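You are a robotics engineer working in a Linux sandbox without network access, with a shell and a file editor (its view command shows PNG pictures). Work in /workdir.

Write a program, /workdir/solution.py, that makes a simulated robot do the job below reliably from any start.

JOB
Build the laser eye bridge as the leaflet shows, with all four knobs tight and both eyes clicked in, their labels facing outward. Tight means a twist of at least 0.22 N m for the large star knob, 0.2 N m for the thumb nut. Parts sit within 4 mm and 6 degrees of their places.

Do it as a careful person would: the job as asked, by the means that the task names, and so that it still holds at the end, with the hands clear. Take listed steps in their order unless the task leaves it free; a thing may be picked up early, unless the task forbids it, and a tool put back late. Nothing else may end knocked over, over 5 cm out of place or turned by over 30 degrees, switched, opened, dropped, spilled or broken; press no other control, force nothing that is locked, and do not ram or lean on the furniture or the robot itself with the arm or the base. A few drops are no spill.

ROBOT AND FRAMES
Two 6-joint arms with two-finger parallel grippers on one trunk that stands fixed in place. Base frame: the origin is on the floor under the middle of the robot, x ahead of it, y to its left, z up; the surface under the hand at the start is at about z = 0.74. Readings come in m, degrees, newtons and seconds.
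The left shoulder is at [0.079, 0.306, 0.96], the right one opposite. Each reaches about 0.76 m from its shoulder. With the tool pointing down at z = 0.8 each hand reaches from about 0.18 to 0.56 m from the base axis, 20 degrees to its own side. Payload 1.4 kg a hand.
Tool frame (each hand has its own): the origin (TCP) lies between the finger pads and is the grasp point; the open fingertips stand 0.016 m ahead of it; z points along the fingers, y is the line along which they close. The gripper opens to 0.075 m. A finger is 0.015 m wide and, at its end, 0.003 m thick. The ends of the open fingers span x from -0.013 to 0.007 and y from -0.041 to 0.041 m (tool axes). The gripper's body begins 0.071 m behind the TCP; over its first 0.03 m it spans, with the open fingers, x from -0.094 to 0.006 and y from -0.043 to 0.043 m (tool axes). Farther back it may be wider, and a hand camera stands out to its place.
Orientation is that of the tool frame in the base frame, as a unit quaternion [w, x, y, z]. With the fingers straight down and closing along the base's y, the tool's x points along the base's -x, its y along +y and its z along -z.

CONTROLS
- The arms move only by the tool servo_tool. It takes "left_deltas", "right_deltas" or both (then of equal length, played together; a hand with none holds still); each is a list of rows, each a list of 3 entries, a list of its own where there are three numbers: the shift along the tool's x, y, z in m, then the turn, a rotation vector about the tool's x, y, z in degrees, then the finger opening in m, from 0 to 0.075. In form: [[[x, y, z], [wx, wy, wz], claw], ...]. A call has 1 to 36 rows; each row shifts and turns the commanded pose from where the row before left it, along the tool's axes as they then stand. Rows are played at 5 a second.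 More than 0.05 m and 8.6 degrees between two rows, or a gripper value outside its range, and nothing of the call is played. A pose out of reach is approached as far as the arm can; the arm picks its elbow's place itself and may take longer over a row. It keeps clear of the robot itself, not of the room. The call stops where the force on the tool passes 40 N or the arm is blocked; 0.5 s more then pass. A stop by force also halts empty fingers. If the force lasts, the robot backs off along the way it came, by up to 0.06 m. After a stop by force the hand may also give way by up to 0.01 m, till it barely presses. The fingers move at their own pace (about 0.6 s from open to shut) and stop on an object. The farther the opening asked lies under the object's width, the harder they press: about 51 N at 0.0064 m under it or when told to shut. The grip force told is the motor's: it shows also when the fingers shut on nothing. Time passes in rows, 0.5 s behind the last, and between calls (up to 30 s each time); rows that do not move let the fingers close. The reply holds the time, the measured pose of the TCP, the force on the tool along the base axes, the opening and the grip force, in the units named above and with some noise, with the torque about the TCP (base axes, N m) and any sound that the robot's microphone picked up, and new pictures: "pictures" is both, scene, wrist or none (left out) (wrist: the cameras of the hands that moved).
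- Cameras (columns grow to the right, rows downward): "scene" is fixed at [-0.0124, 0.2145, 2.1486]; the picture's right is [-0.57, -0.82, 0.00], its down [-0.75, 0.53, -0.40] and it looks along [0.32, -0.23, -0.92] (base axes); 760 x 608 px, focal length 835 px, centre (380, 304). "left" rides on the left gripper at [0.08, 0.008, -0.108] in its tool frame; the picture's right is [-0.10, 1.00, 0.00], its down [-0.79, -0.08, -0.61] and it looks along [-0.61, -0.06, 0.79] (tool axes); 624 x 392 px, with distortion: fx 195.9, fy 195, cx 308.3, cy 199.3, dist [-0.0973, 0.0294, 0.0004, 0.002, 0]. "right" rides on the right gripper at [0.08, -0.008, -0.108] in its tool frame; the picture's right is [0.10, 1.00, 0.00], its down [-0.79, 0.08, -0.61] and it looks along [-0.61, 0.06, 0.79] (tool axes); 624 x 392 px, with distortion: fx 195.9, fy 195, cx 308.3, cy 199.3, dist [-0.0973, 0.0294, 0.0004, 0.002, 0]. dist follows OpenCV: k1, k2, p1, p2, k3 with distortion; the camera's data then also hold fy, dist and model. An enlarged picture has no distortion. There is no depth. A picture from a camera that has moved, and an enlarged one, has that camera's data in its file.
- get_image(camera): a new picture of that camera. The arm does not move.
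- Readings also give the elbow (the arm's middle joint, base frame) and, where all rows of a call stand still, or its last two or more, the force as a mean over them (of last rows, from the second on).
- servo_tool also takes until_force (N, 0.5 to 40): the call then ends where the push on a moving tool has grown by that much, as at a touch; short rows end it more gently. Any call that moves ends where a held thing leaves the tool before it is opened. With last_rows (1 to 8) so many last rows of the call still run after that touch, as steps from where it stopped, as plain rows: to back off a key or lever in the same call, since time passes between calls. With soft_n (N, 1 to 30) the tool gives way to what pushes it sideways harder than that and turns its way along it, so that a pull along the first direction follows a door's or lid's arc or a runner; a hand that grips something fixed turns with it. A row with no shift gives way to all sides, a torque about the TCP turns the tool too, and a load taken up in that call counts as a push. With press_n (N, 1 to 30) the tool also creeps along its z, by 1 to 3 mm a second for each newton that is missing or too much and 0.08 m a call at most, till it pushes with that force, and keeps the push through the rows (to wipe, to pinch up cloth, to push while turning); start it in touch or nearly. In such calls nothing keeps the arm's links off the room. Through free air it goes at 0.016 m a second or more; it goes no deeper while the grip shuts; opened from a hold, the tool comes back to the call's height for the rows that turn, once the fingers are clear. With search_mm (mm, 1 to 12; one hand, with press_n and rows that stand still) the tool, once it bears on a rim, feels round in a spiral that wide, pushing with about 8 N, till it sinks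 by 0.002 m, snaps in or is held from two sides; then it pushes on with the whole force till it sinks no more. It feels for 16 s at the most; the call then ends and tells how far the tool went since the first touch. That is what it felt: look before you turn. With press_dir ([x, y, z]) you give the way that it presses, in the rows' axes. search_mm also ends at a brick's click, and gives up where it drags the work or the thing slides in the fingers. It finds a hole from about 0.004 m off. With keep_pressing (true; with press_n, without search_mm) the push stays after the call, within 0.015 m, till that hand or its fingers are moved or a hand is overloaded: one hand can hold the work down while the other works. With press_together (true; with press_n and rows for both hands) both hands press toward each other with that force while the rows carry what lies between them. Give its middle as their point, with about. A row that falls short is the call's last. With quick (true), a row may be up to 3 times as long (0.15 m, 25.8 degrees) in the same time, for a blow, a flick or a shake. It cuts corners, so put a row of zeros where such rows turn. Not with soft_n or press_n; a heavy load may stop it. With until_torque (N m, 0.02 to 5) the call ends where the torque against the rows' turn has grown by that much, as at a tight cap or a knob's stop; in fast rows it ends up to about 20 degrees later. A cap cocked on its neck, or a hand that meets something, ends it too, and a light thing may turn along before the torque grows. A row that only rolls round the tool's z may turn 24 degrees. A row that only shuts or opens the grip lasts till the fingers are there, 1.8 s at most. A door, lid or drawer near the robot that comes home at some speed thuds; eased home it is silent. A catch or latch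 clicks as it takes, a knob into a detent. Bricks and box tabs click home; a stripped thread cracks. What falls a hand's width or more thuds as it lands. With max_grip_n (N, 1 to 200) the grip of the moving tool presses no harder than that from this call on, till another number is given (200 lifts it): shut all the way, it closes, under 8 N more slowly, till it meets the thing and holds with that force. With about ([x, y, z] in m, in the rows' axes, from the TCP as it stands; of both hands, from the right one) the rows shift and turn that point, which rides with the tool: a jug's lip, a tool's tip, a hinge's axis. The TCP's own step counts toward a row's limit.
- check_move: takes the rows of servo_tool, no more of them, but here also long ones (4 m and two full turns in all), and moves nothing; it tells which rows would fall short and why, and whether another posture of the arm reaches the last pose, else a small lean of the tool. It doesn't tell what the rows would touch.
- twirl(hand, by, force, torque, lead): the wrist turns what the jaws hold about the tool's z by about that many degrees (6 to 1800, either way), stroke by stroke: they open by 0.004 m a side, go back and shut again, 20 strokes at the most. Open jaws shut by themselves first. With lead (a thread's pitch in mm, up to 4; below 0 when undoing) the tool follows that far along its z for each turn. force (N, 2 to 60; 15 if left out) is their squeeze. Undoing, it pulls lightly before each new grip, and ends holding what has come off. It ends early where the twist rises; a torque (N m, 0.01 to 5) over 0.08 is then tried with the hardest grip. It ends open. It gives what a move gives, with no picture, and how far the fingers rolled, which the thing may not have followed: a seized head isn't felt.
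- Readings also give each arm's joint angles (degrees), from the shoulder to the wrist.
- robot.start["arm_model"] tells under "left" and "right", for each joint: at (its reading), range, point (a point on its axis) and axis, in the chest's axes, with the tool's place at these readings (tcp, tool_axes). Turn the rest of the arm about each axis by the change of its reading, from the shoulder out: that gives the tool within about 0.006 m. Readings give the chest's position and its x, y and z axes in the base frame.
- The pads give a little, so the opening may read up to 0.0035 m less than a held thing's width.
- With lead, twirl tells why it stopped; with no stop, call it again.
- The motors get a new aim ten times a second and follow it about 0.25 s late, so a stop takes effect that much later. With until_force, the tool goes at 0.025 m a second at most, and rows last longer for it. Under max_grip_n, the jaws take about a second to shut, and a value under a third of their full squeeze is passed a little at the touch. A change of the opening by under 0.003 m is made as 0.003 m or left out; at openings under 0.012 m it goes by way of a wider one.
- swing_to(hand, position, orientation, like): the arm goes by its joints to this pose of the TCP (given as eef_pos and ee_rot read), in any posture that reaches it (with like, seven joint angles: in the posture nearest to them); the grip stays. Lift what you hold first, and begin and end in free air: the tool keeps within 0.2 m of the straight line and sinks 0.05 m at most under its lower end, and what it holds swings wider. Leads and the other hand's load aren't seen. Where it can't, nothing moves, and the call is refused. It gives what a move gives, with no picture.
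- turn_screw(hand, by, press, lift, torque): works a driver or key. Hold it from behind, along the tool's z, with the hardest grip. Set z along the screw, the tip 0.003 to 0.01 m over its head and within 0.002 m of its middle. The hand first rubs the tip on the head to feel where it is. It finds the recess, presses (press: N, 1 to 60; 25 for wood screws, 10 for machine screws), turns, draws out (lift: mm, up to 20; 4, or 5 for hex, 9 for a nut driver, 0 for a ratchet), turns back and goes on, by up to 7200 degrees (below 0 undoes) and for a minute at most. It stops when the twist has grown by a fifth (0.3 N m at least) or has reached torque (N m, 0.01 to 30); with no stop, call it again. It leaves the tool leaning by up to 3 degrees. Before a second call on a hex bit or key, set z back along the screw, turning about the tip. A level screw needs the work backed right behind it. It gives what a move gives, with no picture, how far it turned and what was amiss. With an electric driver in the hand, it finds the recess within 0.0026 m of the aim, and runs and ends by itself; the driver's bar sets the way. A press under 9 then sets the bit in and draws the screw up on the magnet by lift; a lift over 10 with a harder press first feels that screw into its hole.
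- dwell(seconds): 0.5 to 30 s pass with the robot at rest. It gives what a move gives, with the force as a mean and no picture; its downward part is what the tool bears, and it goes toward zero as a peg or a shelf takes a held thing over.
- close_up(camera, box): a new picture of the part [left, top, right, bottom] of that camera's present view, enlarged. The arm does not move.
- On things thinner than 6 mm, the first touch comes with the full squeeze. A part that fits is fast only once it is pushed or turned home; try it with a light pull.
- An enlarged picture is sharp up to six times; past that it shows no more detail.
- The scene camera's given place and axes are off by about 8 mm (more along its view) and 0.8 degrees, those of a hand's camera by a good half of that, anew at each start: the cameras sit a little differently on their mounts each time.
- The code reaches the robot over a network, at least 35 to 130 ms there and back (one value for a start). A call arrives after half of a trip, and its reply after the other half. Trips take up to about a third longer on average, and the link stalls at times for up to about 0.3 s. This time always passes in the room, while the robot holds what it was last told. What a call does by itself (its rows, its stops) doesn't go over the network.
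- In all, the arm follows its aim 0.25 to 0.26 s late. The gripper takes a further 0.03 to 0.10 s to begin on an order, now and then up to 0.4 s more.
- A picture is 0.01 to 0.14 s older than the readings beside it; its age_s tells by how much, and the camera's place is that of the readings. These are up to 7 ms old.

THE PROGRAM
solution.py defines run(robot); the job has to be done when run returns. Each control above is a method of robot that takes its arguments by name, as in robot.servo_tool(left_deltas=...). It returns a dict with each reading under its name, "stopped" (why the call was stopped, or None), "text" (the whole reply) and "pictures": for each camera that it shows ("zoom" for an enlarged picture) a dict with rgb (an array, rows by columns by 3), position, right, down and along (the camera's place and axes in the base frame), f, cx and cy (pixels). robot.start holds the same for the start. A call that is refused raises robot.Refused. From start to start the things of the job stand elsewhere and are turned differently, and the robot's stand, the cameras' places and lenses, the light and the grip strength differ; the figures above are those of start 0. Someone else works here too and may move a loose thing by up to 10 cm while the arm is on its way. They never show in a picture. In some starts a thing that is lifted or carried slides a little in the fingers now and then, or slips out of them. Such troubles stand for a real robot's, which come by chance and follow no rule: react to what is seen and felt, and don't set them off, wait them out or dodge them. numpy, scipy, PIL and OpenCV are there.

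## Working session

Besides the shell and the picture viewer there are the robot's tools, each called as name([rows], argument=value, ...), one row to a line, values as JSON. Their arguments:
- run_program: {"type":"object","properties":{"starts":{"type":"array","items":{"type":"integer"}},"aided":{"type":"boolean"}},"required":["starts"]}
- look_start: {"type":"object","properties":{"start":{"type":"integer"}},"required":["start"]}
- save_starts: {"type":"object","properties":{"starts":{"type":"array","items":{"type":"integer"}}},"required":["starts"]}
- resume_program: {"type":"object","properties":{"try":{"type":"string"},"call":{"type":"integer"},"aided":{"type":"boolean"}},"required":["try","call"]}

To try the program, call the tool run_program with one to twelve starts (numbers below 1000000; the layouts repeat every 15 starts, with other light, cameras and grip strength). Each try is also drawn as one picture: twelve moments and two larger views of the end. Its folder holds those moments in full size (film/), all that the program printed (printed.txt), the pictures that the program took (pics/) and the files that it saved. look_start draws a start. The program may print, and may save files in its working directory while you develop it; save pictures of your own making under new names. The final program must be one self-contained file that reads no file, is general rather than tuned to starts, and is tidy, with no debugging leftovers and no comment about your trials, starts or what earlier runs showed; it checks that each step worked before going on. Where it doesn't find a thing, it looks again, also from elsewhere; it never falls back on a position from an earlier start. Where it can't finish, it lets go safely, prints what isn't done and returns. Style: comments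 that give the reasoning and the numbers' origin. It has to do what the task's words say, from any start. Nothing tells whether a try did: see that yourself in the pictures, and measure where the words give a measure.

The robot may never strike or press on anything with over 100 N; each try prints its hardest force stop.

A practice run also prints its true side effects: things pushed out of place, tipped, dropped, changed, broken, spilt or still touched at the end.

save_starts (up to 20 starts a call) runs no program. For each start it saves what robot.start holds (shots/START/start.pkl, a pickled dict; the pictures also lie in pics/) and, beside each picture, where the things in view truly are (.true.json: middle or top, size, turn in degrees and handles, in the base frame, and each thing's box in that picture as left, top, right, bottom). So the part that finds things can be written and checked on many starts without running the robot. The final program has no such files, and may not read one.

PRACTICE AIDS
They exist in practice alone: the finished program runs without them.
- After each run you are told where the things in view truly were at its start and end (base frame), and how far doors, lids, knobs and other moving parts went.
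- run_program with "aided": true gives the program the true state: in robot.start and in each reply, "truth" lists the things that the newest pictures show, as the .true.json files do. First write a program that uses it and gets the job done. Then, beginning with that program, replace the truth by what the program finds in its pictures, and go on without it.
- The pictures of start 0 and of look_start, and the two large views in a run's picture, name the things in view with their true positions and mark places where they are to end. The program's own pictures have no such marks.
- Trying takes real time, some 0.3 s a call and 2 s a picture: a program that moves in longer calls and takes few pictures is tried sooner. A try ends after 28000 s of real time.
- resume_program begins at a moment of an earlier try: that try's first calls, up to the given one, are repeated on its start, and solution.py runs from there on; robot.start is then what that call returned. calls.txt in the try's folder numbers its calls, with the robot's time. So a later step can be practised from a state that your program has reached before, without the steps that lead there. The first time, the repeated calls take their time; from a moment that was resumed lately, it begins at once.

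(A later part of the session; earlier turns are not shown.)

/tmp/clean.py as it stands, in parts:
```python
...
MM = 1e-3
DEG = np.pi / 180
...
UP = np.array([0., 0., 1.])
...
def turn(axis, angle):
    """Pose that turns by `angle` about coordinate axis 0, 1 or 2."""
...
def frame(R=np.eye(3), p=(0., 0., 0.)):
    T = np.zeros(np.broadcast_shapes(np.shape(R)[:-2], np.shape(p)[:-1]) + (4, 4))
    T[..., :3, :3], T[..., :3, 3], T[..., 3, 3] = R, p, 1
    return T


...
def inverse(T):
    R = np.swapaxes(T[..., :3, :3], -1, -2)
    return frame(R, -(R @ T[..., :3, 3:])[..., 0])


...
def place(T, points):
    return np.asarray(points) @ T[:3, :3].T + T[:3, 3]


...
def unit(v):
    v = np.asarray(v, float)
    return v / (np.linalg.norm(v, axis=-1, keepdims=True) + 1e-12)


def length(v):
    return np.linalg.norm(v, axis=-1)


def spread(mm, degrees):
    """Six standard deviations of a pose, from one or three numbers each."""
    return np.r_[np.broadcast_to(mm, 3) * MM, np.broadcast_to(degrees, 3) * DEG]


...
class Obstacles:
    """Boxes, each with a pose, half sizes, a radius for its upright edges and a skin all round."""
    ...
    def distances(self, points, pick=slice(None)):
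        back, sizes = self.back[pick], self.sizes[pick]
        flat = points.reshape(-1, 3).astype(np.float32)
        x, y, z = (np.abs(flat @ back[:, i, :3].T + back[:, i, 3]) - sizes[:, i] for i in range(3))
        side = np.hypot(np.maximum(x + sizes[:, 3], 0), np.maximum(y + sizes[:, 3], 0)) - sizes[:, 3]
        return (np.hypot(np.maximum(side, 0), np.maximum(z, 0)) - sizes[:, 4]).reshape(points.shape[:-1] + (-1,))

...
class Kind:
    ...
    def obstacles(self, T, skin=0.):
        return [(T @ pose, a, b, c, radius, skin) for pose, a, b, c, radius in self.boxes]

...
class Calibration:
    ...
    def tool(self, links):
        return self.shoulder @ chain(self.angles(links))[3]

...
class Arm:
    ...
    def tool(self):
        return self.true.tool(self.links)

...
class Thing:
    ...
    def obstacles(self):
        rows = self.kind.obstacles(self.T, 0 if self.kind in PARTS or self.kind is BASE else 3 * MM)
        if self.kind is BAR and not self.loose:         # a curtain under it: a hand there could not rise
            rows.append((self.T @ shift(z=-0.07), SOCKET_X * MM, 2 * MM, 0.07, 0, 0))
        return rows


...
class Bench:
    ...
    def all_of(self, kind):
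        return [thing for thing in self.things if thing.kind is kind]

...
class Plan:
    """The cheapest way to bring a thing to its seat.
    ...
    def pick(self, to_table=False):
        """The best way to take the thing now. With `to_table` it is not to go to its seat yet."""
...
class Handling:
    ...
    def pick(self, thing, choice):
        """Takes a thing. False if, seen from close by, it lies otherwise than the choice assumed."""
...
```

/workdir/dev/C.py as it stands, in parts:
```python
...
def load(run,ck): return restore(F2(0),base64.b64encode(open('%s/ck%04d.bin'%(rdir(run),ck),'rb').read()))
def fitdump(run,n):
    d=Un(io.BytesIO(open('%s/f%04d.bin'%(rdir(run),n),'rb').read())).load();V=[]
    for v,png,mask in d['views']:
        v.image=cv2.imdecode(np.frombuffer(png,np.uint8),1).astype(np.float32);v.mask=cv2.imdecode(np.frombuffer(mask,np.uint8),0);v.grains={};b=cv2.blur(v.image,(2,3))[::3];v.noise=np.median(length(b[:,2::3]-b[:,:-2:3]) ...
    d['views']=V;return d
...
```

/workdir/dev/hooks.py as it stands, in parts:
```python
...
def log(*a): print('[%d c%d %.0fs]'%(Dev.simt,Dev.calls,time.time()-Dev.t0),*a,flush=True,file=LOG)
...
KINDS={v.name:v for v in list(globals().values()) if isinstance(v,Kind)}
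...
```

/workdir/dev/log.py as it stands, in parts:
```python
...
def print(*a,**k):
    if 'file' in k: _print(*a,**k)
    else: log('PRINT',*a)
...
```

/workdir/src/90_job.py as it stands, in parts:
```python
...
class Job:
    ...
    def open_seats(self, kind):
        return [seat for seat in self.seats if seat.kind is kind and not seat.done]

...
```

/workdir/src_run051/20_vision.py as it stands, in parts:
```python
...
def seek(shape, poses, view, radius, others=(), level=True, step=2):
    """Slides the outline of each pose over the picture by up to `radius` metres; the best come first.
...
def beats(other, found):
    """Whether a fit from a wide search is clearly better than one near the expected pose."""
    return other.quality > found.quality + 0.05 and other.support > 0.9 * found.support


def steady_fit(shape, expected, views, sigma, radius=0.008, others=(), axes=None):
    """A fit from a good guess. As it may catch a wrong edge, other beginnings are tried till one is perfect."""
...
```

```bash
cd /workdir && sed -n 1,215p src/30_things.py
```

```text
# ----------------------------------------------------------------------------------------------
# The things, in millimetres, as measured on enlarged pictures. Each has its origin at the middle
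# of its foot and stands as in the finished bridge: x along the bar, y away from the eyes, z up.
# ----------------------------------------------------------------------------------------------

SOCKET_X, STUD_X, FRAME_Y, POCKET_Y = 125., 45., -22.5, -22.5
PLATE_TOP, FRAME_TOP, SOCKET_FLOOR, SOCKET_TOP = 8., 12.8, 10., 35.9
POST_FOOT, POST_BODY, POST_TOP = 27.2, 111., 154.
SPACER_TOP, BAR_TOP, BAR_STUD_TOP = 18., 16., 28.5
TAB_BOTTOM, TAB_TOP, POCKET_TOP, POCKET_FLOOR = 54.5, 58., 22.1, 4.

# The middle of a finger's rounded end, in the tool frame. A grasp puts this point on the part.
PINCH = np.array([-1.5, 0., 7.]) * MM


def base_shape():
    shape = Shape().mark(rectangle(319, 93.95, PLATE_TOP - 0.7, 0, -7.65), tint=(1, -0.7, 1), weight=0.5)
    shape.solid(np.vstack([rectangle(319, 93.6, z, 0, -7.53) for z in (0, PLATE_TOP - 0.9)]))
    shape.mark(rectangle(119.7, 15.7, PLATE_TOP, 0, 18.05), tint=DARK)                   # the name plate
    for x in (-SOCKET_X, SOCKET_X):
        shape.block(32, -16, 16, PLATE_TOP, SOCKET_TOP, x).mark(rectangle(15.15, 15.15, SOCKET_TOP, x), weight=0.5)
    outer = np.array([rectangle(149.8, 33.75, z, 0, FRAME_Y) for z in (PLATE_TOP, FRAME_TOP)])
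    inner = np.array([rectangle(141.4, 25.3, PLATE_TOP, 0, FRAME_Y), rectangle(142.6, 27.2, FRAME_TOP, 0, FRAME_Y)])
    shape.loft(outer, crease=0, tint=DARK, solid=False)
    walls = unit(np.cross(UP, np.roll(inner[0], -1, 0) - inner[0]))
    shape.edges(inner[0], np.roll(inner[0], -1, 0), walls, -UP, 0, DARK)
    shape.edges(inner[1], np.roll(inner[1], -1, 0), walls, UP, 0, DARK, 0.4)
    for i in range(4):
        shape.solid(np.vstack([outer[:, [i - 1, i]], inner[:, [i - 1, i]]]).reshape(-1, 3))
    return shape


def leaflet_shape():
    """An A3 board on a low foot; it leans back by 31 degrees."""
    back, high = 297 * np.sin(30.7 * DEG), 297 * np.cos(30.7 * DEG)
    face = np.array([[-210, 0, 0], [210, 0, 0], [210, back, high], [-210, back, high]]) + 13 * UP
    foot = rectangle(420, back, 0, 0, back / 2)
    return Shape().mark(face, unit([0, -high, back]), tint=(1, 1, 1)).solid(np.vstack([face, foot]))


def stud_shape(bottom, top):
    rings = [circle(7.6, bottom), circle(7.6, top - 1.5), circle(5.9, top)]
    return Shape().loft(rings, 0.3, [0], weight=0.7)


def post_shape():
    """Polished, it mirrors the table, and parts of its outline melt into it."""
    shape = Shape(contrast=0.8).add(stud_shape(POST_BODY, POST_TOP), np.eye(4))
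    shape.loft([circle(18.9, POST_FOOT), circle(18.9, POST_BODY - 0.5), circle(17.9, POST_BODY)], crease=0.3)
    return shape.loft([rectangle(side, side, z) for side, z in ((8.3, 0), (12, 1.9), (12, POST_FOOT))], skip=[2])


def bar_shape():
    shape = Shape().block(290, -8.9, 8.9, 0, BAR_TOP, crease=0.4)
    for side in (-1, 1):
        shape.mark(circle(9.5, BAR_TOP, side * SOCKET_X), tint=DARK, weight=0.6)
        shape.add(stud_shape(BAR_TOP, BAR_STUD_TOP), shift(side * STUD_X * MM))
    return shape


def knob_shape(diameter, lobes, tint):
    """A head with six lobes and rounded edges on a bright collar."""
    steps = ((2.9, 14), (0.9, 14.45), (0, 15.45), (0, 24.55), (0.9, 25.55), (2.9, 26))
    shape = Shape().loft([circle(diameter - less, z, lobes=lobes, n=72) for less, z in steps], 0, tint=tint)
    return shape.loft([circle(18.9, 0), circle(18.9, 14)], 0, [1], weight=0.5)


def hanger_shape():
    shape = Shape().block(29.7, -13.35, 13.35, TAB_BOTTOM, TAB_TOP).mark(circle(9.9, TAB_TOP))
    shape.block(29.7, 9.7, 13.35, 43.2, TAB_BOTTOM, skip=[1])
    shape.block(29.7, -13.35, -9.6, POCKET_TOP, TAB_BOTTOM, skip=[0, 1])
    return shape.block(47.2, -35.6, -9.4, 0, POCKET_TOP).mark(rectangle(43.2, 20.2, POCKET_TOP, 0, POCKET_Y))


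def eye_shape():
    rings = [rectangle(39.9 - less, 16.9 - less, z) for less, z in ((2.8, 0), (0, 1.4), (0, 48.6), (2.8, 50))]
    return Shape().loft(rings, 0.3, tint=DARK)


def finger_shape(side):
    """Rows: z, back edge, inner and outer face (from the pad's plane), in the tool frame."""
    rows = ((-51.4, -92, .55, 24), (-37.4, -58, .55, 18.2), (-23.4, -39, .55, 12.3), (-11.4, -28, .55, 7.5),
            (0.6, -20.7, .55, 5.5), (11.6, -11.2, .55, 3.5), (14.6, -5.5, .1, 2))
    rings = [rectangle(5.4 - x, outer - inner, z, (5.4 + x) / 2, side * (inner + outer) / 2)
             for z, x, inner, outer in rows]
    shape = Shape().loft(rings, 0, [0], False, tint=DARK)
    for i in (0, 2, 4):
        shape.solid(np.vstack(rings[i:i + 3]))
    return shape.solid(np.vstack([rectangle(108, 27, z, -48, side * 13.5) for z in (-80, -51)]))


FINGERS = {side: finger_shape(side) for side in (-1, 1)}
PALM = Shape().solid(np.vstack([rectangle(100, 90, z, -42) for z in (-105, -60)]))


def hand_shape(width):
    shape = Shape().add(PALM, np.eye(4))
    for side, finger in FINGERS.items():
        shape.add(finger, shift(y=side * width / 2))
    return shape


def hand_balls(side):
    """Balls that fill the hand: x, y, z and radius, and how far each moves with the opening.

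    Those away from the fingertips are a few millimetres too large, as errors of tilt count more there.
    """
    balls = []
    for z, radius, xs in ((14, 1.5, (4.5, -0.5, -5.5)), (10, 2, (4, -3, -10)), (4, 2.6, (3.5, -6, -15.5)),
                          (-3, 3.2, (3, -9, -20)), (-11, 4.2, (2, -11, -24)), (-20, 6, (1, -15, -31)),
                          (-30, 8.5, (-1, -21, -41)), (-42, 11.5, (-3, -26, -47, -66)),
                          (-56, 14, (-5, -32, -59, -86)), (-71, 15, (-5, -33, -61, -89))):
        balls += [(x, sign * radius, z, radius, sign / 2) for x in xs for sign in (-1, 1)]
    balls += [(x, y, -80, 17, 0) for x in (-7, -34, -61, -88) for y in (-29, 0, 29)]          # palm
    balls += [(-44, 0, z, 35, 0) for z in (-105, -135, -165, -195)] + [(-86, 0, -97, 21, 0)]  # body
    balls += [(x, side * 5, -121, 9, 0) for x in (0, 17, 34, 51, 68)]                         # camera's stalk
    balls += [(86 + x, side * 8 + y, -117 + z, 6, 0)                                          # its cube
              for x, z in ((13, 2), (-2, 13), (-13, -2), (2, -13)) for y in (-9, 9)] + [(86, side * 8, -117, 14, 0)]
    balls = np.array(balls, float)
    return balls[:, :3] * MM, balls[:, 3] * MM, balls[:, 4]


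class Obstacles:
    """Boxes, each with a pose, half sizes, a radius for its upright edges and a skin all round."""

    def __init__(self, rows=()):
        self.rows = list(rows)
        self.back = inverse(np.array([row[0] for row in self.rows]).reshape(-1, 4, 4)).astype(np.float32)
        self.sizes = np.array([row[1:] for row in self.rows], np.float32).reshape(-1, 5)

    def distances(self, points, pick=slice(None)):
        back, sizes = self.back[pick], self.sizes[pick]
        flat = points.reshape(-1, 3).astype(np.float32)
        x, y, z = (np.abs(flat @ back[:, i, :3].T + back[:, i, 3]) - sizes[:, i] for i in range(3))
        side = np.hypot(np.maximum(x + sizes[:, 3], 0), np.maximum(y + sizes[:, 3], 0)) - sizes[:, 3]
        return (np.hypot(np.maximum(side, 0), np.maximum(z, 0)) - sizes[:, 4]).reshape(points.shape[:-1] + (-1,))

    def gap(self, centres, radii):
        """Least free space round each set of balls, counted up to 3 cm."""
        middle = centres.reshape(-1, 3).mean(0)
        near = self.distances(middle) < (length(centres - middle) + radii).max() + 0.03
        if not near.any():
            return np.full(centres.shape[:-2], 0.03)
        return np.minimum((self.distances(centres, near).min(-1) - radii).min(-1), 0.03)


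class Kind:
    """What is known about a sort of thing.

    boxes:  (x, y, z0, z1, size in x, size in y, round) that hold it, for keeping clear
    copies: the turns that leave it the same
    grips:  (pinch point, closing direction, width, cost); the hand may come from any side round
            that direction. Costs count against a plain, firm grasp.
    weight: in newtons, from how far the arm sags under it
    flips:  the axes of half turns that leave its outline the same, but move its `markings`
    stand:  how high over the table it is when upright
    """

    def __init__(self, name, colour, shape, boxes, copies=(np.eye(4),), grips=(), weight=0.3, flips=(), markings=(),
                 stand=0.):
        self.name, self.colour, self.shape, self.copies = name, colour, shape, np.array(copies)
        self.weight, self.markings, self.stand = weight, markings, stand
        self.boxes = [(shift(x * MM, y * MM, (z0 + z1) / 2 * MM), a / 2 * MM, b / 2 * MM, (z1 - z0) / 2 * MM,
                       is_round * a / 2 * MM) for x, y, z0, z1, a, b, is_round in boxes]
        self.corners = np.vstack(shape.hulls)
        volumes = [a * b * c for _, a, b, c, _ in self.boxes]
        self.middle = np.average([box[0][:3, 3] for box in self.boxes], 0, volumes)
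        self.radius = length(self.corners - self.middle).max()
        self.flips = np.array([np.eye(4)] + [about(self.middle, turn(axis, np.pi)) for axis in flips])
        self.balls = self.fill()
        self.rests = [self.resting(np.eye(4), (0, 0))]
        if grips:
            self.grasps, self.widths, self.costs = self.all_grasps(grips)
            self.rests = self.all_rests()
            self.steady_rests = ([T for T in self.rests if self.tipping_angle(T) > 12 * DEG]
                                 or [T for T in self.rests if abs(T[2, 2]) < 0.05])

    def obstacles(self, T, skin=0.):
        return [(T @ pose, a, b, c, radius, skin) for pose, a, b, c, radius in self.boxes]

    def fill(self):
        """Points on the thing's hull pieces, 12 mm apart at most."""
        points = []
        for pose, a, b, c, radius in self.boxes:
            steps = [np.linspace(-h, h, 2 + int(h / 0.006)) for h in (a, b, c)]
            grid = np.array(list(itertools.product(*steps)))
            if radius:
                grid[:, :2] = unit(grid[:, :2]) * np.minimum(length(grid[:, :2]), radius)[:, None]
            points.append(place(pose, grid))
        return np.vstack(points)

    def all_grasps(self, grips):
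        """Tool poses in the thing's frame, every 5 degrees round each grip, where the hand has room."""
        centres, radii, opens = hand_balls(0)
        body, found = Obstacles(self.obstacles(np.eye(4))), []
        for point, axis, width, cost in grips:
            axis = unit(axis)
            x = unit(np.cross(axis, UP if abs(axis[2]) < 0.9 else [0, 1, 0]))
            start = frame(np.c_[x, axis, np.cross(x, axis)], np.array(point) * MM)
            poses = start @ turn(1, np.arange(0, 360, 5) * DEG) @ frame(p=-PINCH)
            balls = centres + np.outer(opens * (width + 3) * MM, [0, 1, 0])
            free = body.gap(balls @ np.swapaxes(poses[:, :3, :3], 1, 2) + poses[:, None, :3, 3], radii) > 0
            found += [(pose, width * MM, cost) for pose in poses[free]]
        return (np.array(column) for column in zip(*found))

    def all_rests(self):
        """Poses in which it can lie on the table, with its middle over the origin."""
        hull, ups = ConvexHull(self.corners), []
        for corners, plane in zip(hull.points[hull.simplices], hull.equations):
            sides = np.cross(np.roll(corners, -1, 0) - corners, self.middle - corners) @ plane[:3]
            new = all((self.copies[:, :3, :3] @ up @ -plane[:3]).max() < 0.97 for up in ups)
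            if new and (sides.min() > -1e-9 or sides.max() < 1e-9):
                ups.append(-plane[:3])
        return [self.resting(frame(Rotation.align_vectors([UP], [up])[0].as_matrix()), (0, 0))
                for up in sorted(ups, key=lambda up: -up[2])]
```

```bash
cd /workdir && sed -n '/^def steady_fit/,$p' src/20_vision.py; grep -n "^FOUND\|^SURE\|^FAINT\|FOUND, \|quality =" src/20_vision.py; grep -n "def beats" -A6 src/*.py
```

```text
def steady_fit(shape, expected, views, sigma, radius=0.008, others=(), axes=None):
    """A fit from a good guess. As it may catch a wrong edge, other beginnings are tried till one is perfect."""
    def beginnings():
        yield None, SHORT_REACH
        for view in views:
            for T in seek(shape, [expected], view, radius, others, level=False):
                yield T, SHORT_REACH
        yield None, LONG_REACH

    best = None
    for start, reach in beginnings():
        found = fit(shape, expected, views, sigma, reach, others, axes, start)
        if best is None or found.support * found.quality > best.support * best.quality:
            best = found
        if best.quality * shape.contrast > PERFECT:
            break
    return best
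7:FAINT, FOUND, SURE, PERFECT = 0.45, 0.6, 0.85, 0.95
280:    quality = found @ (weight / weight.sum() + leverage / leverage.sum()) / 2 / shape.contrast
src/20_vision.py:323:def beats(other, found):
src/20_vision.py-324-    """Whether a fit from a wide search is clearly better than one near the expected pose."""
src/20_vision.py-325-    return other.quality > found.quality + 0.05 and other.support > 0.9 * found.support
src/20_vision.py-326-
src/20_vision.py-327-
src/20_vision.py-328-def steady_fit(shape, expected, views, sigma, radius=0.008, others=(), axes=None):
src/20_vision.py-329-    """A fit from a good guess. As it may catch a wrong edge, other beginnings are tried till one is perfect."""
```

```bash
cd /workdir && cat dev/r4.py dev/r6.py; sed -n 1,200p dev/hooks.py | cut -c1-260
```

```text
def run(robot):
    job=None
    try:
        job=begin(robot);Dev.v=2
        for seat in job.seats[:UPTO]:
            if seat.done: continue
            if seat is job.seats[1]: job.persist(job.bring_forward,12)
            if not job.persist(lambda:job.advance(seat),24): break
    except Exception: oops()
    if job:
        checkpoint(job,'end');sys.stdout.write('done %d\n'%sum(s.done for s in job.seats))
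        try: job.persist(job.stand_clear,12)
        except Exception: oops()
def run(robot):
    job=begin(robot);Dev.v=2
    try:
        seat=next(s for s in job.seats if not s.done)
        job.persist(lambda:job.advance(seat) or (seat.thing and not seat.thing.loose),8)
    except Exception: oops()
    checkpoint(job,'end')
# ---- dev hooks ----
import pickle,time,os,sys,traceback
np.set_printoptions(suppress=True,precision=2,linewidth=200)
class Dev: n=0;calls=0;t0=time.time();bench=None;simt=0;save=True
def log(*a): print('[%d c%d %.0fs]'%(Dev.simt,Dev.calls,time.time()-Dev.t0),*a,flush=True,file=LOG)
LOG=open('log.txt','a') if os.path.exists('solution.py') and os.getcwd()!='/workdir' else sys.stdout
def oops(): traceback.print_exc(file=LOG);LOG.flush();sys.stdout.write(traceback.format_exc().splitlines()[-1]+'\n')
def ps(T): return '(%s | %s)'%(' '.join('%.1f'%v for v in T[:3,3]/MM),' '.join('%.1f'%v for v in Rotation.from_matrix(T[:3,:3]).as_euler('ZYX')/DEG))
def ds(d): return '[%s | %s]'%(' '.join('%.2f'%v for v in d[:3]/MM),' '.join('%.2f'%v for v in d[3:]/DEG))
def snap(view,items,label,others=()):
    Dev.n+=1
    im=view.image.clip(0,255).astype(np.uint8).copy()
    for k,(sh,T) in enumerate(items):
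        for p in outline(sh,T,view,others,6).pixels: cv2.circle(im,tuple(np.round(p*16).astype(int).tolist()),14,((255,255,0),(0,255,255),(255,0,255))[k%3],-1,cv2.LINE_AA,4)
    if view.camera!='scene': im=im[::-1,::-1].copy()
    cv2.putText(im,'%d c%d %s'%(Dev.n,Dev.calls,label),(3,14),0,0.5,(255,255,255),1,cv2.LINE_AA)
    cv2.imwrite('d%04d.jpg'%Dev.n,im[:,:,::-1],[1,88]);return Dev.n
class Spy:
    def __init__(s,robot): s.r=robot;s.start=robot.start;s.Refused=robot.Refused
    def __getattr__(s,n):
        f=getattr(s.__dict__['r'],n)
        def g(**k):
            Dev.calls+=1;r=f(**k);Dev.simt=r.get('time_s',Dev.simt)
            if r.get('stopped'): log('STOPPED',n,r['stopped'])
            for l in r.get('text','').split('\n'):
                if 'sound' in l or 'heard' in l: log('SOUND',l)
            return r
        return g
def wrap(owner,name):
    def deco(g):
        f=getattr(owner,name) if not isinstance(owner,dict) else owner[name]
        h=lambda *a,**k:g(f,*a,**k)
        if isinstance(owner,dict): owner[name]=h
        else: setattr(owner,name,h)
    return deco
NAMES={id(v.shape):v.name for v in list(globals().values()) if isinstance(v,Kind)}
import io,base64,zlib
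KINDS={v.name:v for v in list(globals().values()) if isinstance(v,Kind)}
class Pk(pickle.Pickler):
    def persistent_id(s,o):
        if isinstance(o,Kind): return ('k',o.name)
        if isinstance(o,Spy): return ('r',0)
        if isinstance(o,np.ndarray) and o.size>20000: return ('z',o.shape,str(o.dtype))
        if isinstance(o,dict) and 'time_s' in o: return ('n',0)
        if isinstance(o,type) and o.__name__ in globals() and globals()[o.__name__] is o and o.__module__ not in('collections','scipy.spatial._qhull'): return ('c',o.__name__)
class Un(pickle.Unpickler):
    def persistent_load(s,p):
        return {'k':lambda:KINDS[p[1]],'r':lambda:Dev.spy,'s':lambda:KINDS[p[1]].shape,'z':lambda:np.zeros(p[1],p[2]),'n':lambda:None,'c':lambda:globals()[p[1]]}[p[0]]()
def checkpoint(job,label=''):
    f=io.BytesIO();Pk(f).dump((job.bench,[(s.thing,s.done,s.home) for s in job.seats],Dev.calls,Dev.n,Dev.simt));open('ck%04d.bin'%Dev.calls,'wb').write(zlib.compress(f.getvalue()));log('=== checkpoint',Dev.calls,label)
def restore(robot,b64):
    Dev.spy=Spy(robot);bench,th,Dev.calls,Dev.n,Dev.simt=Un(io.BytesIO(zlib.decompress(base64.b64decode(b64)))).load()
    job=Job.__new__(Job);job.bench=bench;job.survey=Survey(bench);job.hands=[c for c in globals().values() if isinstance(c,type) and issubclass(c,Handling)][-1](bench);job.seats=leaflet_steps()
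    for s,t in zip(job.seats,th):
        if isinstance(t,tuple): s.thing,s.done,s.home=(*t,None)[:3];continue
        s.thing=t;s.done=t is not None
        if t is not None and s.kind is not SPACER: t.T[:3,3]=(bench.all_of(BASE)[0].T@s.local)[:3,3]
        elif t is not None: t.T=bench.all_of(BASE)[0].T@s.local
    for t in bench.things: t.__dict__.setdefault('proven',False)
    for t in bench.things: t.__dict__.setdefault('sure',not(t.loose and t.kind.markings))
    bench.__dict__.setdefault('lost',[]);job.fumbles=0;job.troubles=(Mishap,robot.Refused,ValueError)
    for a in bench.arms: a.heard='';a.reply=robot.start;a.calibrate(a.true.x)
    return job
STATE=None

import copy as _copy
def dump(n,views,**k):
    V=[]
    for v in views:
        w=_copy.copy(v);w.image=w.mask=w.grains=None;V.append((w,cv2.imencode('.jpg',v.image.astype(np.uint8),[1,97,cv2.IMWRITE_JPEG_SAMPLING_FACTOR,cv2.IMWRITE_JPEG_SAMPLING_FACTOR_444])[1].tobytes(),cv2.imencode('.png',v.mask)[1].tobytes()))
    class P2(Pk):
        def persistent_id(s,o):
            if isinstance(o,Shape) and id(o) in NAMES: return ('s',NAMES[id(o)])
            return None if isinstance(o,np.ndarray) else Pk.persistent_id(s,o)
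    P2(open('f%04d.bin'%n,'wb')).dump(dict(views=V,**k))
```

```bash
cd /workdir && sed -n '/^def seek/,/^def locate/p' src/20_vision.py; cat > dev/t56.py <<'E'
exec(open('/workdir/dev/C.py').read())
import re,time
def wide(kind,T,pinch,views,others,slides,top):
    sigma=spread([3,1,3],[2,4,2])
    swivels=pinch@turn(1,np.arange(-48,49,6)*DEG)@inverse(pinch)
    along=unit(np.cross(UP,pinch[:3,1]))
    sl=frame(p=np.array([a*along-d*UP for a in slides for d in np.arange(0,kind.radius,.012)]))
    poses=(sl[:,None]@swivels@T).reshape(-1,4,4)
    fits=[steady_fit(kind.shape,g,views,spread([8,3,8],8),others=others,axes=pinch) for g in [T]+seek(kind.shape,poses,views[0],.012,others,level=False)[:top]]
    fits=[e for e in fits if Obstacles(kind.obstacles(e.T)).distances(pinch[:3,3]).min()<.012]
    f=steady_fit(kind.shape,T,views,sigma,others=others,axes=pinch)
    return max([f]+[e for e in fits if beats(e,f)],key=lambda e:e.quality)
for d in sys.argv[1:]:
  for dd in sorted(glob.glob('runs/'+d+'*')):
    L=open(dd+'/log.txt').read().split('\n');by={}
    for l in L:
        m=re.search(r' c(\d+) .* fit ([a-z ]+) q (\S+) n (\d+).* pic (\d+)',l)
        if m: by.setdefault(int(m[1]),[]).append(m)
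    for c,ms in by.items():
        if len(ms)<7 or ms[0][2]=='seat': continue
        D=fitdump(dd[5:],int(ms[0][5]))
        if D['k'].get('axes') is None: continue
        kind=KINDS[ms[0][2]];out=[]
        for sl,top in (([0],5),([-.02,-.01,0,.01,.02],5)):
            t=time.time();f=wide(kind,D['T'],D['k']['axes'],D['views'],D['k']['others'],sl,top)
            out.append('q %.2f n %d pinch %s %.0fs'%(f.quality,f.support,(place(inverse(f.T),D['k']['axes'][:3,3])/MM).round(),time.time()-t))
        print(dd[5:],c,kind.name,*out,sep=' | ',flush=True)
E
timeout 560 python dev/t56.py 051 050 046 042
```

```text
def seek(shape, poses, view, radius, others=(), level=True, step=2):
    """Slides the outline of each pose over the picture by up to `radius` metres; the best come first.

    With `level` the thing keeps its height, otherwise its distance from the camera.
    """
    middle = np.vstack(shape.hulls or [shape.table[:, :3]]).mean(0)
    r = int(min(view.pixels(place(poses[0], middle), radius), 260) / step) + 1
    grain = np.moveaxis(cv2.copyMakeBorder(view.grain(step), r, r + 1, r, r + 1, cv2.BORDER_CONSTANT), 2, 0).copy()
    found = []
    for T in poses:
        line = outline(shape, T, view, others, 2. * step)
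        if len(line.points) < 8:
            continue
        some = slice(None, None, 1 + len(line.points) // 150)
        nx, ny = line.normals[some].T
        wanted = (np.c_[nx * nx - ny * ny, 2 * nx * ny] * line.weight[some, None]).tolist()
        score = np.zeros((2 * r + 1, 2 * r + 1), np.float32)
        for (u, v), (a, b) in zip(np.round(line.pixels[some] / step).astype(int), wanted):
            window = grain[:, v:v + 2 * r + 1, u:u + 2 * r + 1]
            score += a * window[0] + b * window[1]
        v, u = np.unravel_index(score.argmax(), score.shape)
        point = place(T, line.points.mean(0))
        pixel, depth = view.project(point)
        pixel = pixel + step * np.array([u - r, v - r])
        there = view.at_height(pixel, point[2]) if level else view.T[:3, 3] + view.rays(pixel) * depth
        found.append((score.max() / line.weight[some].sum(), frame(p=there - point) @ T))
    return [T for _, T in sorted(found, key=lambda f: -f[0])]


def locate(shape, poses, views, radius, sigma, others=(), level=True, tries=3):
051_start100 | 282 | cross bar | q 0.81 n 810 pinch [-42.   6.  30.] 1s | q 0.81 n 810 pinch [-42.   6.  30.] 2s
051_start100 | 289 | cross bar | q 0.69 n 1015 pinch [-42.   1.  29.] 3s | q 0.70 n 1267 pinch [-51.   6.  30.] 4s
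051_start100 | 295 | cross bar | q 0.76 n 1098 pinch [-45.  -2.  29.] 3s | q 0.73 n 1177 pinch [-43.   0.  29.] 4s
051_start100 | 301 | cross bar | q 0.71 n 1011 pinch [-44.  -2.  29.] 3s | q 0.71 n 1011 pinch [-44.  -2.  29.] 4s
051_start100 | 306 | cross bar | q 0.70 n 1109 pinch [-45.  -2.  29.] 4s | q 0.70 n 1109 pinch [-45.  -2.  29.] 5s
051_start100 | 317 | cross bar | q 0.76 n 1196 pinch [-45.  -2.  29.] 3s | q 0.76 n 1196 pinch [-45.  -2.  29.] 5s
051_start101 | 655 | hanger | q 0.77 n 485 pinch [ 0. -0. 52.] 1s | q 0.77 n 485 pinch [ 0. -0. 52.] 1s
051_start101 | 658 | hanger | q 0.77 n 495 pinch [ 1.  0. 52.] 1s | q 0.77 n 495 pinch [ 1.  0. 52.] 1s
051_start104 | 303 | cross bar | q 0.74 n 1262 pinch [-44.   1.  29.] 4s | q 0.60 n 1264 pinch [-41.  15.  31.] 5s
051_start104 | 1183 | laser eye | q 0.68 n 191 pinch [ 1.  5. 40.] 1s | q 0.84 n 218 pinch [ 0.  3. 44.] 1s
051_start104 | 1186 | laser eye | q 0.97 n 232 pinch [-0.  4. 43.] 1s | q 0.97 n 232 pinch [-0.  4. 43.] 1s
051_start92 | 318 | star knob | q 0.75 n 225 pinch [ 1.  0. 23.] 1s | q 0.75 n 225 pinch [ 1.  0. 23.] 1s
051_start92 | 335 | star knob | q 0.68 n 255 pinch [ 3. -0. 21.] 1s | q 0.75 n 222 pinch [-4.  0. 22.] 1s
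051_start92 | 344 | star knob | q 0.65 n 245 pinch [ 3. -0. 21.] 1s | q 0.78 n 231 pinch [-5.  0. 22.] 1s
051_start92 | 349 | star knob | q 0.65 n 243 pinch [ 3. -0. 21.] 1s | q 0.75 n 221 pinch [-4.  0. 22.] 1s
051_start92 | 702 | hanger | q 0.86 n 458 pinch [  0. -22.  14.] 1s | q 0.86 n 458 pinch [  0. -22.  14.] 2s
051_start92 | 1441 | laser eye | q 0.98 n 289 pinch [-1.  6. 26.] 1s | q 0.98 n 289 pinch [-1.  6. 26.] 1s
051_start93 | 963 | hanger | q 0.56 n 182 pinch [ -8. -33.  10.] 1s | q 0.56 n 183 pinch [ -8. -21.  10.] 1s
051_start93 | 1022 | hanger | q 0.53 n 114 pinch [  0. -18.  14.] 0s | q 0.53 n 114 pinch [  0. -18.  14.] 1s
051_start96 | 96 | reflector strip | q 0.63 n 187 pinch [-11.  -2.  14.] 1s | q 0.90 n 253 pinch [-6. -0. 16.] 1s
051_start97 | 755 | thumb nut | q 0.79 n 181 pinch [-0. -1. 21.] 1s | q 0.79 n 181 pinch [-0. -1. 21.] 1s
051_start97 | 758 | thumb nut | q 0.70 n 175 pinch [-0. -1. 22.] 1s | q 0.70 n 175 pinch [-0. -1. 22.] 1s
051_start97 | 762 | thumb nut | q 0.79 n 206 pinch [ 0. -1. 23.] 1s | q 0.79 n 206 pinch [ 0. -1. 23.] 1s
051_start97 | 781 | thumb nut | q 0.80 n 242 pinch [ 0. -1. 23.] 1s | q 0.80 n 242 pinch [ 0. -1. 23.] 1s
051_start99 | 530 | star knob | q 0.69 n 190 pinch [ 1. -3. 23.] 1s | q 0.69 n 190 pinch [ 1. -3. 23.] 1s
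051_start99 | 533 | star knob | q 0.89 n 249 pinch [ 0. -2. 24.] 1s | q 0.83 n 236 pinch [ 0. -2. 24.] 1s
051_start99 | 544 | star knob | q 0.76 n 278 pinch [ 1. -1. 24.] 1s | q 0.85 n 298 pinch [ 1. -1. 24.] 1s
051_start99 | 1227 | thumb nut | q 0.68 n 135 pinch [-1. -0. 20.] 1s | q 0.68 n 135 pinch [-1. -0. 20.] 1s
050_start81 | 96 | reflector strip | q 1.00 n 342 pinch [-8. -0. 16.] 1s | q 1.00 n 342 pinch [-8. -0. 16.] 1s
050_start81 | 526 | star knob | q 0.73 n 208 pinch [-1. -1. 21.] 1s | q 0.73 n 208 pinch [-1. -1. 21.] 1s
050_start86 | 1287 | laser eye | q 0.72 n 182 pinch [ 0.  7. 24.] 1s | q 0.72 n 182 pinch [ 0.  7. 24.] 1s
050_start86 | 1392 | laser eye | q 0.86 n 218 pinch [ 0. 14. 53.] 1s | q 0.86 n 218 pinch [ 0. 14. 53.] 1s
050_start87 | 686 | hanger | q 0.57 n 74 pinch [ -7. -13.  53.] 1s | q 0.82 n 34 pinch [-10.   1.  62.] 1s
050_start87 | 698 | hanger | q 0.00 n 0 pinch [-2.  0. 54.] 1s | q 0.00 n 0 pinch [-2.  0. 54.] 1s
050_start87 | 710 | hanger | q 0.65 n 10 pinch [-3. -0. 55.] 1s | q 0.65 n 10 pinch [-3. -0. 55.] 1s
050_start87 | 734 | hanger | q 0.71 n 31 pinch [ 0.  1. 54.] 0s | q 0.71 n 31 pinch [ 0.  1. 54.] 1s
050_start87 | 759 | hanger | q 0.40 n 31 pinch [-1.  0. 55.] 1s | q 0.40 n 31 pinch [-1.  0. 55.] 1s
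050_start87 | 831 | hanger | q 0.90 n 698 pinch [  0. -26.  11.] 2s | q 0.89 n 694 pinch [  0. -27.  11.] 2s
050_start89 | 1005 | star knob | q 0.76 n 215 pinch [ 2. -0. 22.] 1s | q 0.76 n 215 pinch [ 2. -0. 22.] 1s
050_start89 | 1660 | laser eye | q 0.94 n 235 pinch [-0.  5. 45.] 1s | q 0.94 n 235 pinch [-0.  5. 45.] 1s
050_start90 | 501 | star knob | q 0.71 n 203 pinch [ 1. -1. 20.] 1s | q 0.79 n 201 pinch [-1.  3. 20.] 1s
050_start90 | 504 | star knob | q 0.74 n 213 pinch [ 1. -1. 20.] 1s | q 0.74 n 213 pinch [ 1. -1. 20.] 1s
050_start90 | 514 | star knob | q 0.76 n 278 pinch [ 0. -1. 20.] 1s | q 0.76 n 278 pinch [ 0. -1. 20.] 1s
050_start90 | 518 | star knob | q 0.71 n 260 pinch [ 1. -2. 19.] 1s | q 0.78 n 283 pinch [ 0. -0. 20.] 1s
050_start90 | 529 | star knob | q 0.73 n 273 pinch [ 0. -1. 20.] 1s | q 0.73 n 273 pinch [ 0. -1. 20.] 1s
050_start90 | 534 | star knob | q 0.70 n 257 pinch [ 1. -2. 19.] 1s | q 0.70 n 257 pinch [ 1. -2. 19.] 1s
050_start90 | 909 | thumb nut | q 0.93 n 210 pinch [-1.  0. 21.] 1s | q 0.93 n 210 pinch [-1.  0. 21.] 1s
050_start91 | 1228 | laser eye | q 0.97 n 237 pinch [ 1.  3. 46.] 1s | q 0.97 n 237 pinch [ 1.  3. 46.] 1s
046_start71 | 1030 | hanger | q 0.40 n 71 pinch [-5. -4. 43.] 0s | q 0.45 n 91 pinch [-4. -7. 13.] 1s
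046_start71 | 1105 | hanger | q 0.48 n 225 pinch [  1. -14.  60.] 1s | q 0.47 n 203 pinch [ 1. -2. 58.] 2s
046_start71 | 1121 | hanger | q 0.53 n 228 pinch [  1. -13.  56.] 1s | q 0.59 n 256 pinch [  1. -13.  57.] 2s
046_start71 | 1163 | hanger | q 0.58 n 259 pinch [ -0. -17.  33.] 1s | q 0.57 n 258 pinch [ -0. -17.  33.] 2s
046_start71 | 1180 | hanger | q 0.53 n 174 pinch [ 8.  7. 62.] 1s | q 0.59 n 248 pinch [ 8.  1. 40.] 1s
046_start71 | 1238 | hanger | q 0.53 n 172 pinch [  0. -18.  21.] 1s | q 0.53 n 172 pinch [  0. -18.  21.] 1s
046_start71 | 1284 | hanger | q 0.49 n 254 pinch [ -0. -18.  22.] 1s | q 0.49 n 254 pinch [ -0. -18.  22.] 2s
046_start71 | 1299 | hanger | q 0.41 n 146 pinch [  4. -15.  18.] 1s | q 0.50 n 172 pinch [ 27. -18.  17.] 2s
046_start71 | 1300 | hanger | q 0.47 n 200 pinch [ 5.  2. 52.] 1s | q 0.57 n 234 pinch [ 4.  1. 60.] 2s
046_start71 | 1315 | hanger | q 0.57 n 247 pinch [  1. -22.  43.] 1s | q 0.52 n 250 pinch [  0. -21.  30.] 2s
046_start72 | 372 | cross bar | q 0.73 n 1241 pinch [-44.   3.  28.] 4s | q 0.73 n 1241 pinch [-44.   3.  28.] 6s
046_start72 | 386 | cross bar | q 0.73 n 1235 pinch [-44.   3.  28.] 4s | q 0.73 n 1235 pinch [-44.   3.  28.] 6s
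046_start72 | 397 | cross bar | q 0.73 n 1246 pinch [-44.   3.  28.] 4s | q 0.73 n 1246 pinch [-44.   3.  28.] 6s
046_start72 | 407 | cross bar | q 0.73 n 1102 pinch [-44.   3.  28.] 5s | q 0.73 n 1102 pinch [-44.   3.  28.] 6s
046_start72 | 414 | cross bar | q 0.80 n 1107 pinch [-45.   2.  28.] 4s | q 0.80 n 1107 pinch [-45.   2.  28.] 6s
046_start72 | 675 | star knob | q 0.84 n 213 pinch [-0.  0. 20.] 1s | q 0.84 n 213 pinch [-0.  0. 20.] 1s
046_start77 | 377 | star knob | q 0.82 n 278 pinch [-1.  0. 22.] 1s | q 0.82 n 278 pinch [-1.  0. 22.] 1s
046_start77 | 398 | star knob | q 0.79 n 280 pinch [-1.  0. 22.] 1s | q 0.74 n 259 pinch [ 2. -0. 21.] 1s
046_start77 | 409 | star knob | q 0.83 n 298 pinch [-0.  0. 22.] 1s | q 0.83 n 296 pinch [-0.  0. 22.] 1s
046_start78 | 323 | cross bar | q 0.75 n 1219 pinch [-45.   4.  28.] 4s | q 0.75 n 1219 pinch [-45.   4.  28.] 6s
046_start78 | 355 | star knob | q 0.85 n 235 pinch [ 3. -0. 20.] 1s | q 0.85 n 235 pinch [ 3. -0. 20.] 1s
046_start78 | 511 | star knob | q 0.74 n 210 pinch [-0. -1. 20.] 1s | q 0.74 n 210 pinch [-0. -1. 20.] 1s
046_start78 | 535 | star knob | q 0.75 n 211 pinch [-0. -2. 19.] 1s | q 0.75 n 211 pinch [-0. -2. 19.] 1s
046_start79 | 387 | cross bar | q 0.81 n 1371 pinch [-44.   2.  28.] 4s | q 0.81 n 1371 pinch [-44.   2.  28.] 6s
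042_start65 | 90 | reflector strip | q 0.97 n 265 pinch [56. -0. 16.] 1s | q 0.97 n 265 pinch [56. -0. 16.] 1s
042_start66 | 155 | reflector strip | q 0.69 n 239 pinch [-11.   0.  16.] 1s | q 0.98 n 329 pinch [-8.  0. 16.] 1s
```

```bash
cd /workdir && grep -n "def pointing" -A5 src/*.py; grep -n "def level_axis" -A3 src/*.py; grep -n "def room" -A8 src/*.py; grep -n "JOINT_LOW\b.*=\|ELBOW_STRAIGHT =" -B1 -A1 src/10*.py; sed -n '/def catch_up/,/^class\|^    def [a-z_]*(self.*):$/p' src/55_survey.py | head -40; cat > dev/t57.py <<'E'
# replan all costly picks of given runs
exec(open('/workdir/dev/C.py').read())
import re
for d in sys.argv[1:]:
  for dd in sorted(glob.glob('runs/'+d+'*')):
    ck=None
    for l in open(dd+'/log.txt'):
        m=re.search(r'checkpoint (\d+)',l)
        if m: ck=int(m[1])
        m=re.search(r' c(\d+) .*PICK ([a-z ]+) \[(.*?)\] (\w+) cost (\S+) tilt (\d+) open (\d+) pinch \[(.*)\]',l)
        if not m or float(m[5])<9: continue
        kind=KINDS[m[2]]
        if any(abs(w/MM+s-int(m[7]))<.6 for w in set(kind.widths) for s in (18,9)): continue
        job=load(dd[5:],ck);p=np.array(m[3].split(),float)*MM
        th=[t for t in job.bench.all_of(kind) if length(t.middle-p)<.003]
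        if not th: continue
        c=Plan(job.bench,th[0],job.open_seats(kind)[0]).pick()
        print(dd[5:],m[1],m[2],(p/MM).round(),m[5],m[6],m[7],'->','%.1f'%c.cost,c.arm and '%.0f %.0f'%(np.arccos(-c.tool[2,2])/DEG,c.opening/MM),flush=True)
E
```

```text
src/10_geometry.py:101:def pointing(azimuth, tilt):
src/10_geometry.py-102-    """Tool with level jaws, its fingers leaning from straight down toward `azimuth`."""
src/10_geometry.py-103-    return turn(2, azimuth) @ turn(1, np.pi - tilt)
src/10_geometry.py-104-
src/10_geometry.py-105-
src/10_geometry.py-106-# ----------------------------------------------------------------------------------------------
src/30_things.py:250:def level_axis(degrees):
src/30_things.py-251-    return np.array([np.cos(degrees * DEG), np.sin(degrees * DEG), 0.])
src/30_things.py-252-
src/30_things.py-253-
src/10_geometry.py:151:def room(q):
src/10_geometry.py-152-    """How far the tightest joint is from its limit; negative beyond it."""
src/10_geometry.py-153-    return np.minimum(q - JOINT_LOW, JOINT_HIGH - q).min(-1)
src/10_geometry.py-154-
src/10_geometry.py-155-
src/10_geometry.py-156-def wrist_reach(q):
src/10_geometry.py-157-    """How far the wrist stands out from the first joint's axis."""
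src/10_geometry.py-158-    wrist = chain(q)[2][..., :3, 3]
src/10_geometry.py-159-    return wrist[..., 0] * np.cos(q[..., 0]) + wrist[..., 1] * np.sin(q[..., 0])
111-WRIST_TO_TCP = np.array([0.044, 0., 0.1663])
112:ELBOW_STRAIGHT = np.arctan2(ELBOW_OUT, FOREARM)
113-# Some degrees inside the true ranges, since the command has to lead the joint against friction.
--
115-# folded tighter than 138 degrees it can bring the hand against the shoulder.
116:JOINT_LOW = np.array([-110, -60, 12 + ELBOW_STRAIGHT / DEG, -84, -84, -114]) * DEG
117-JOINT_HIGH = np.array([110, 114, 138, 84, 84, 114]) * DEG
    def catch_up(self):
        """Looks whether someone has moved things, and searches for those that were lost."""
        lost, self.bench.lost = self.bench.lost, []
        self.refuted += lost
        self.scan(self.bench.scene)
        for thing in lost:
            self.find([thing.kind], thing.middle)

    def missing(self):
```

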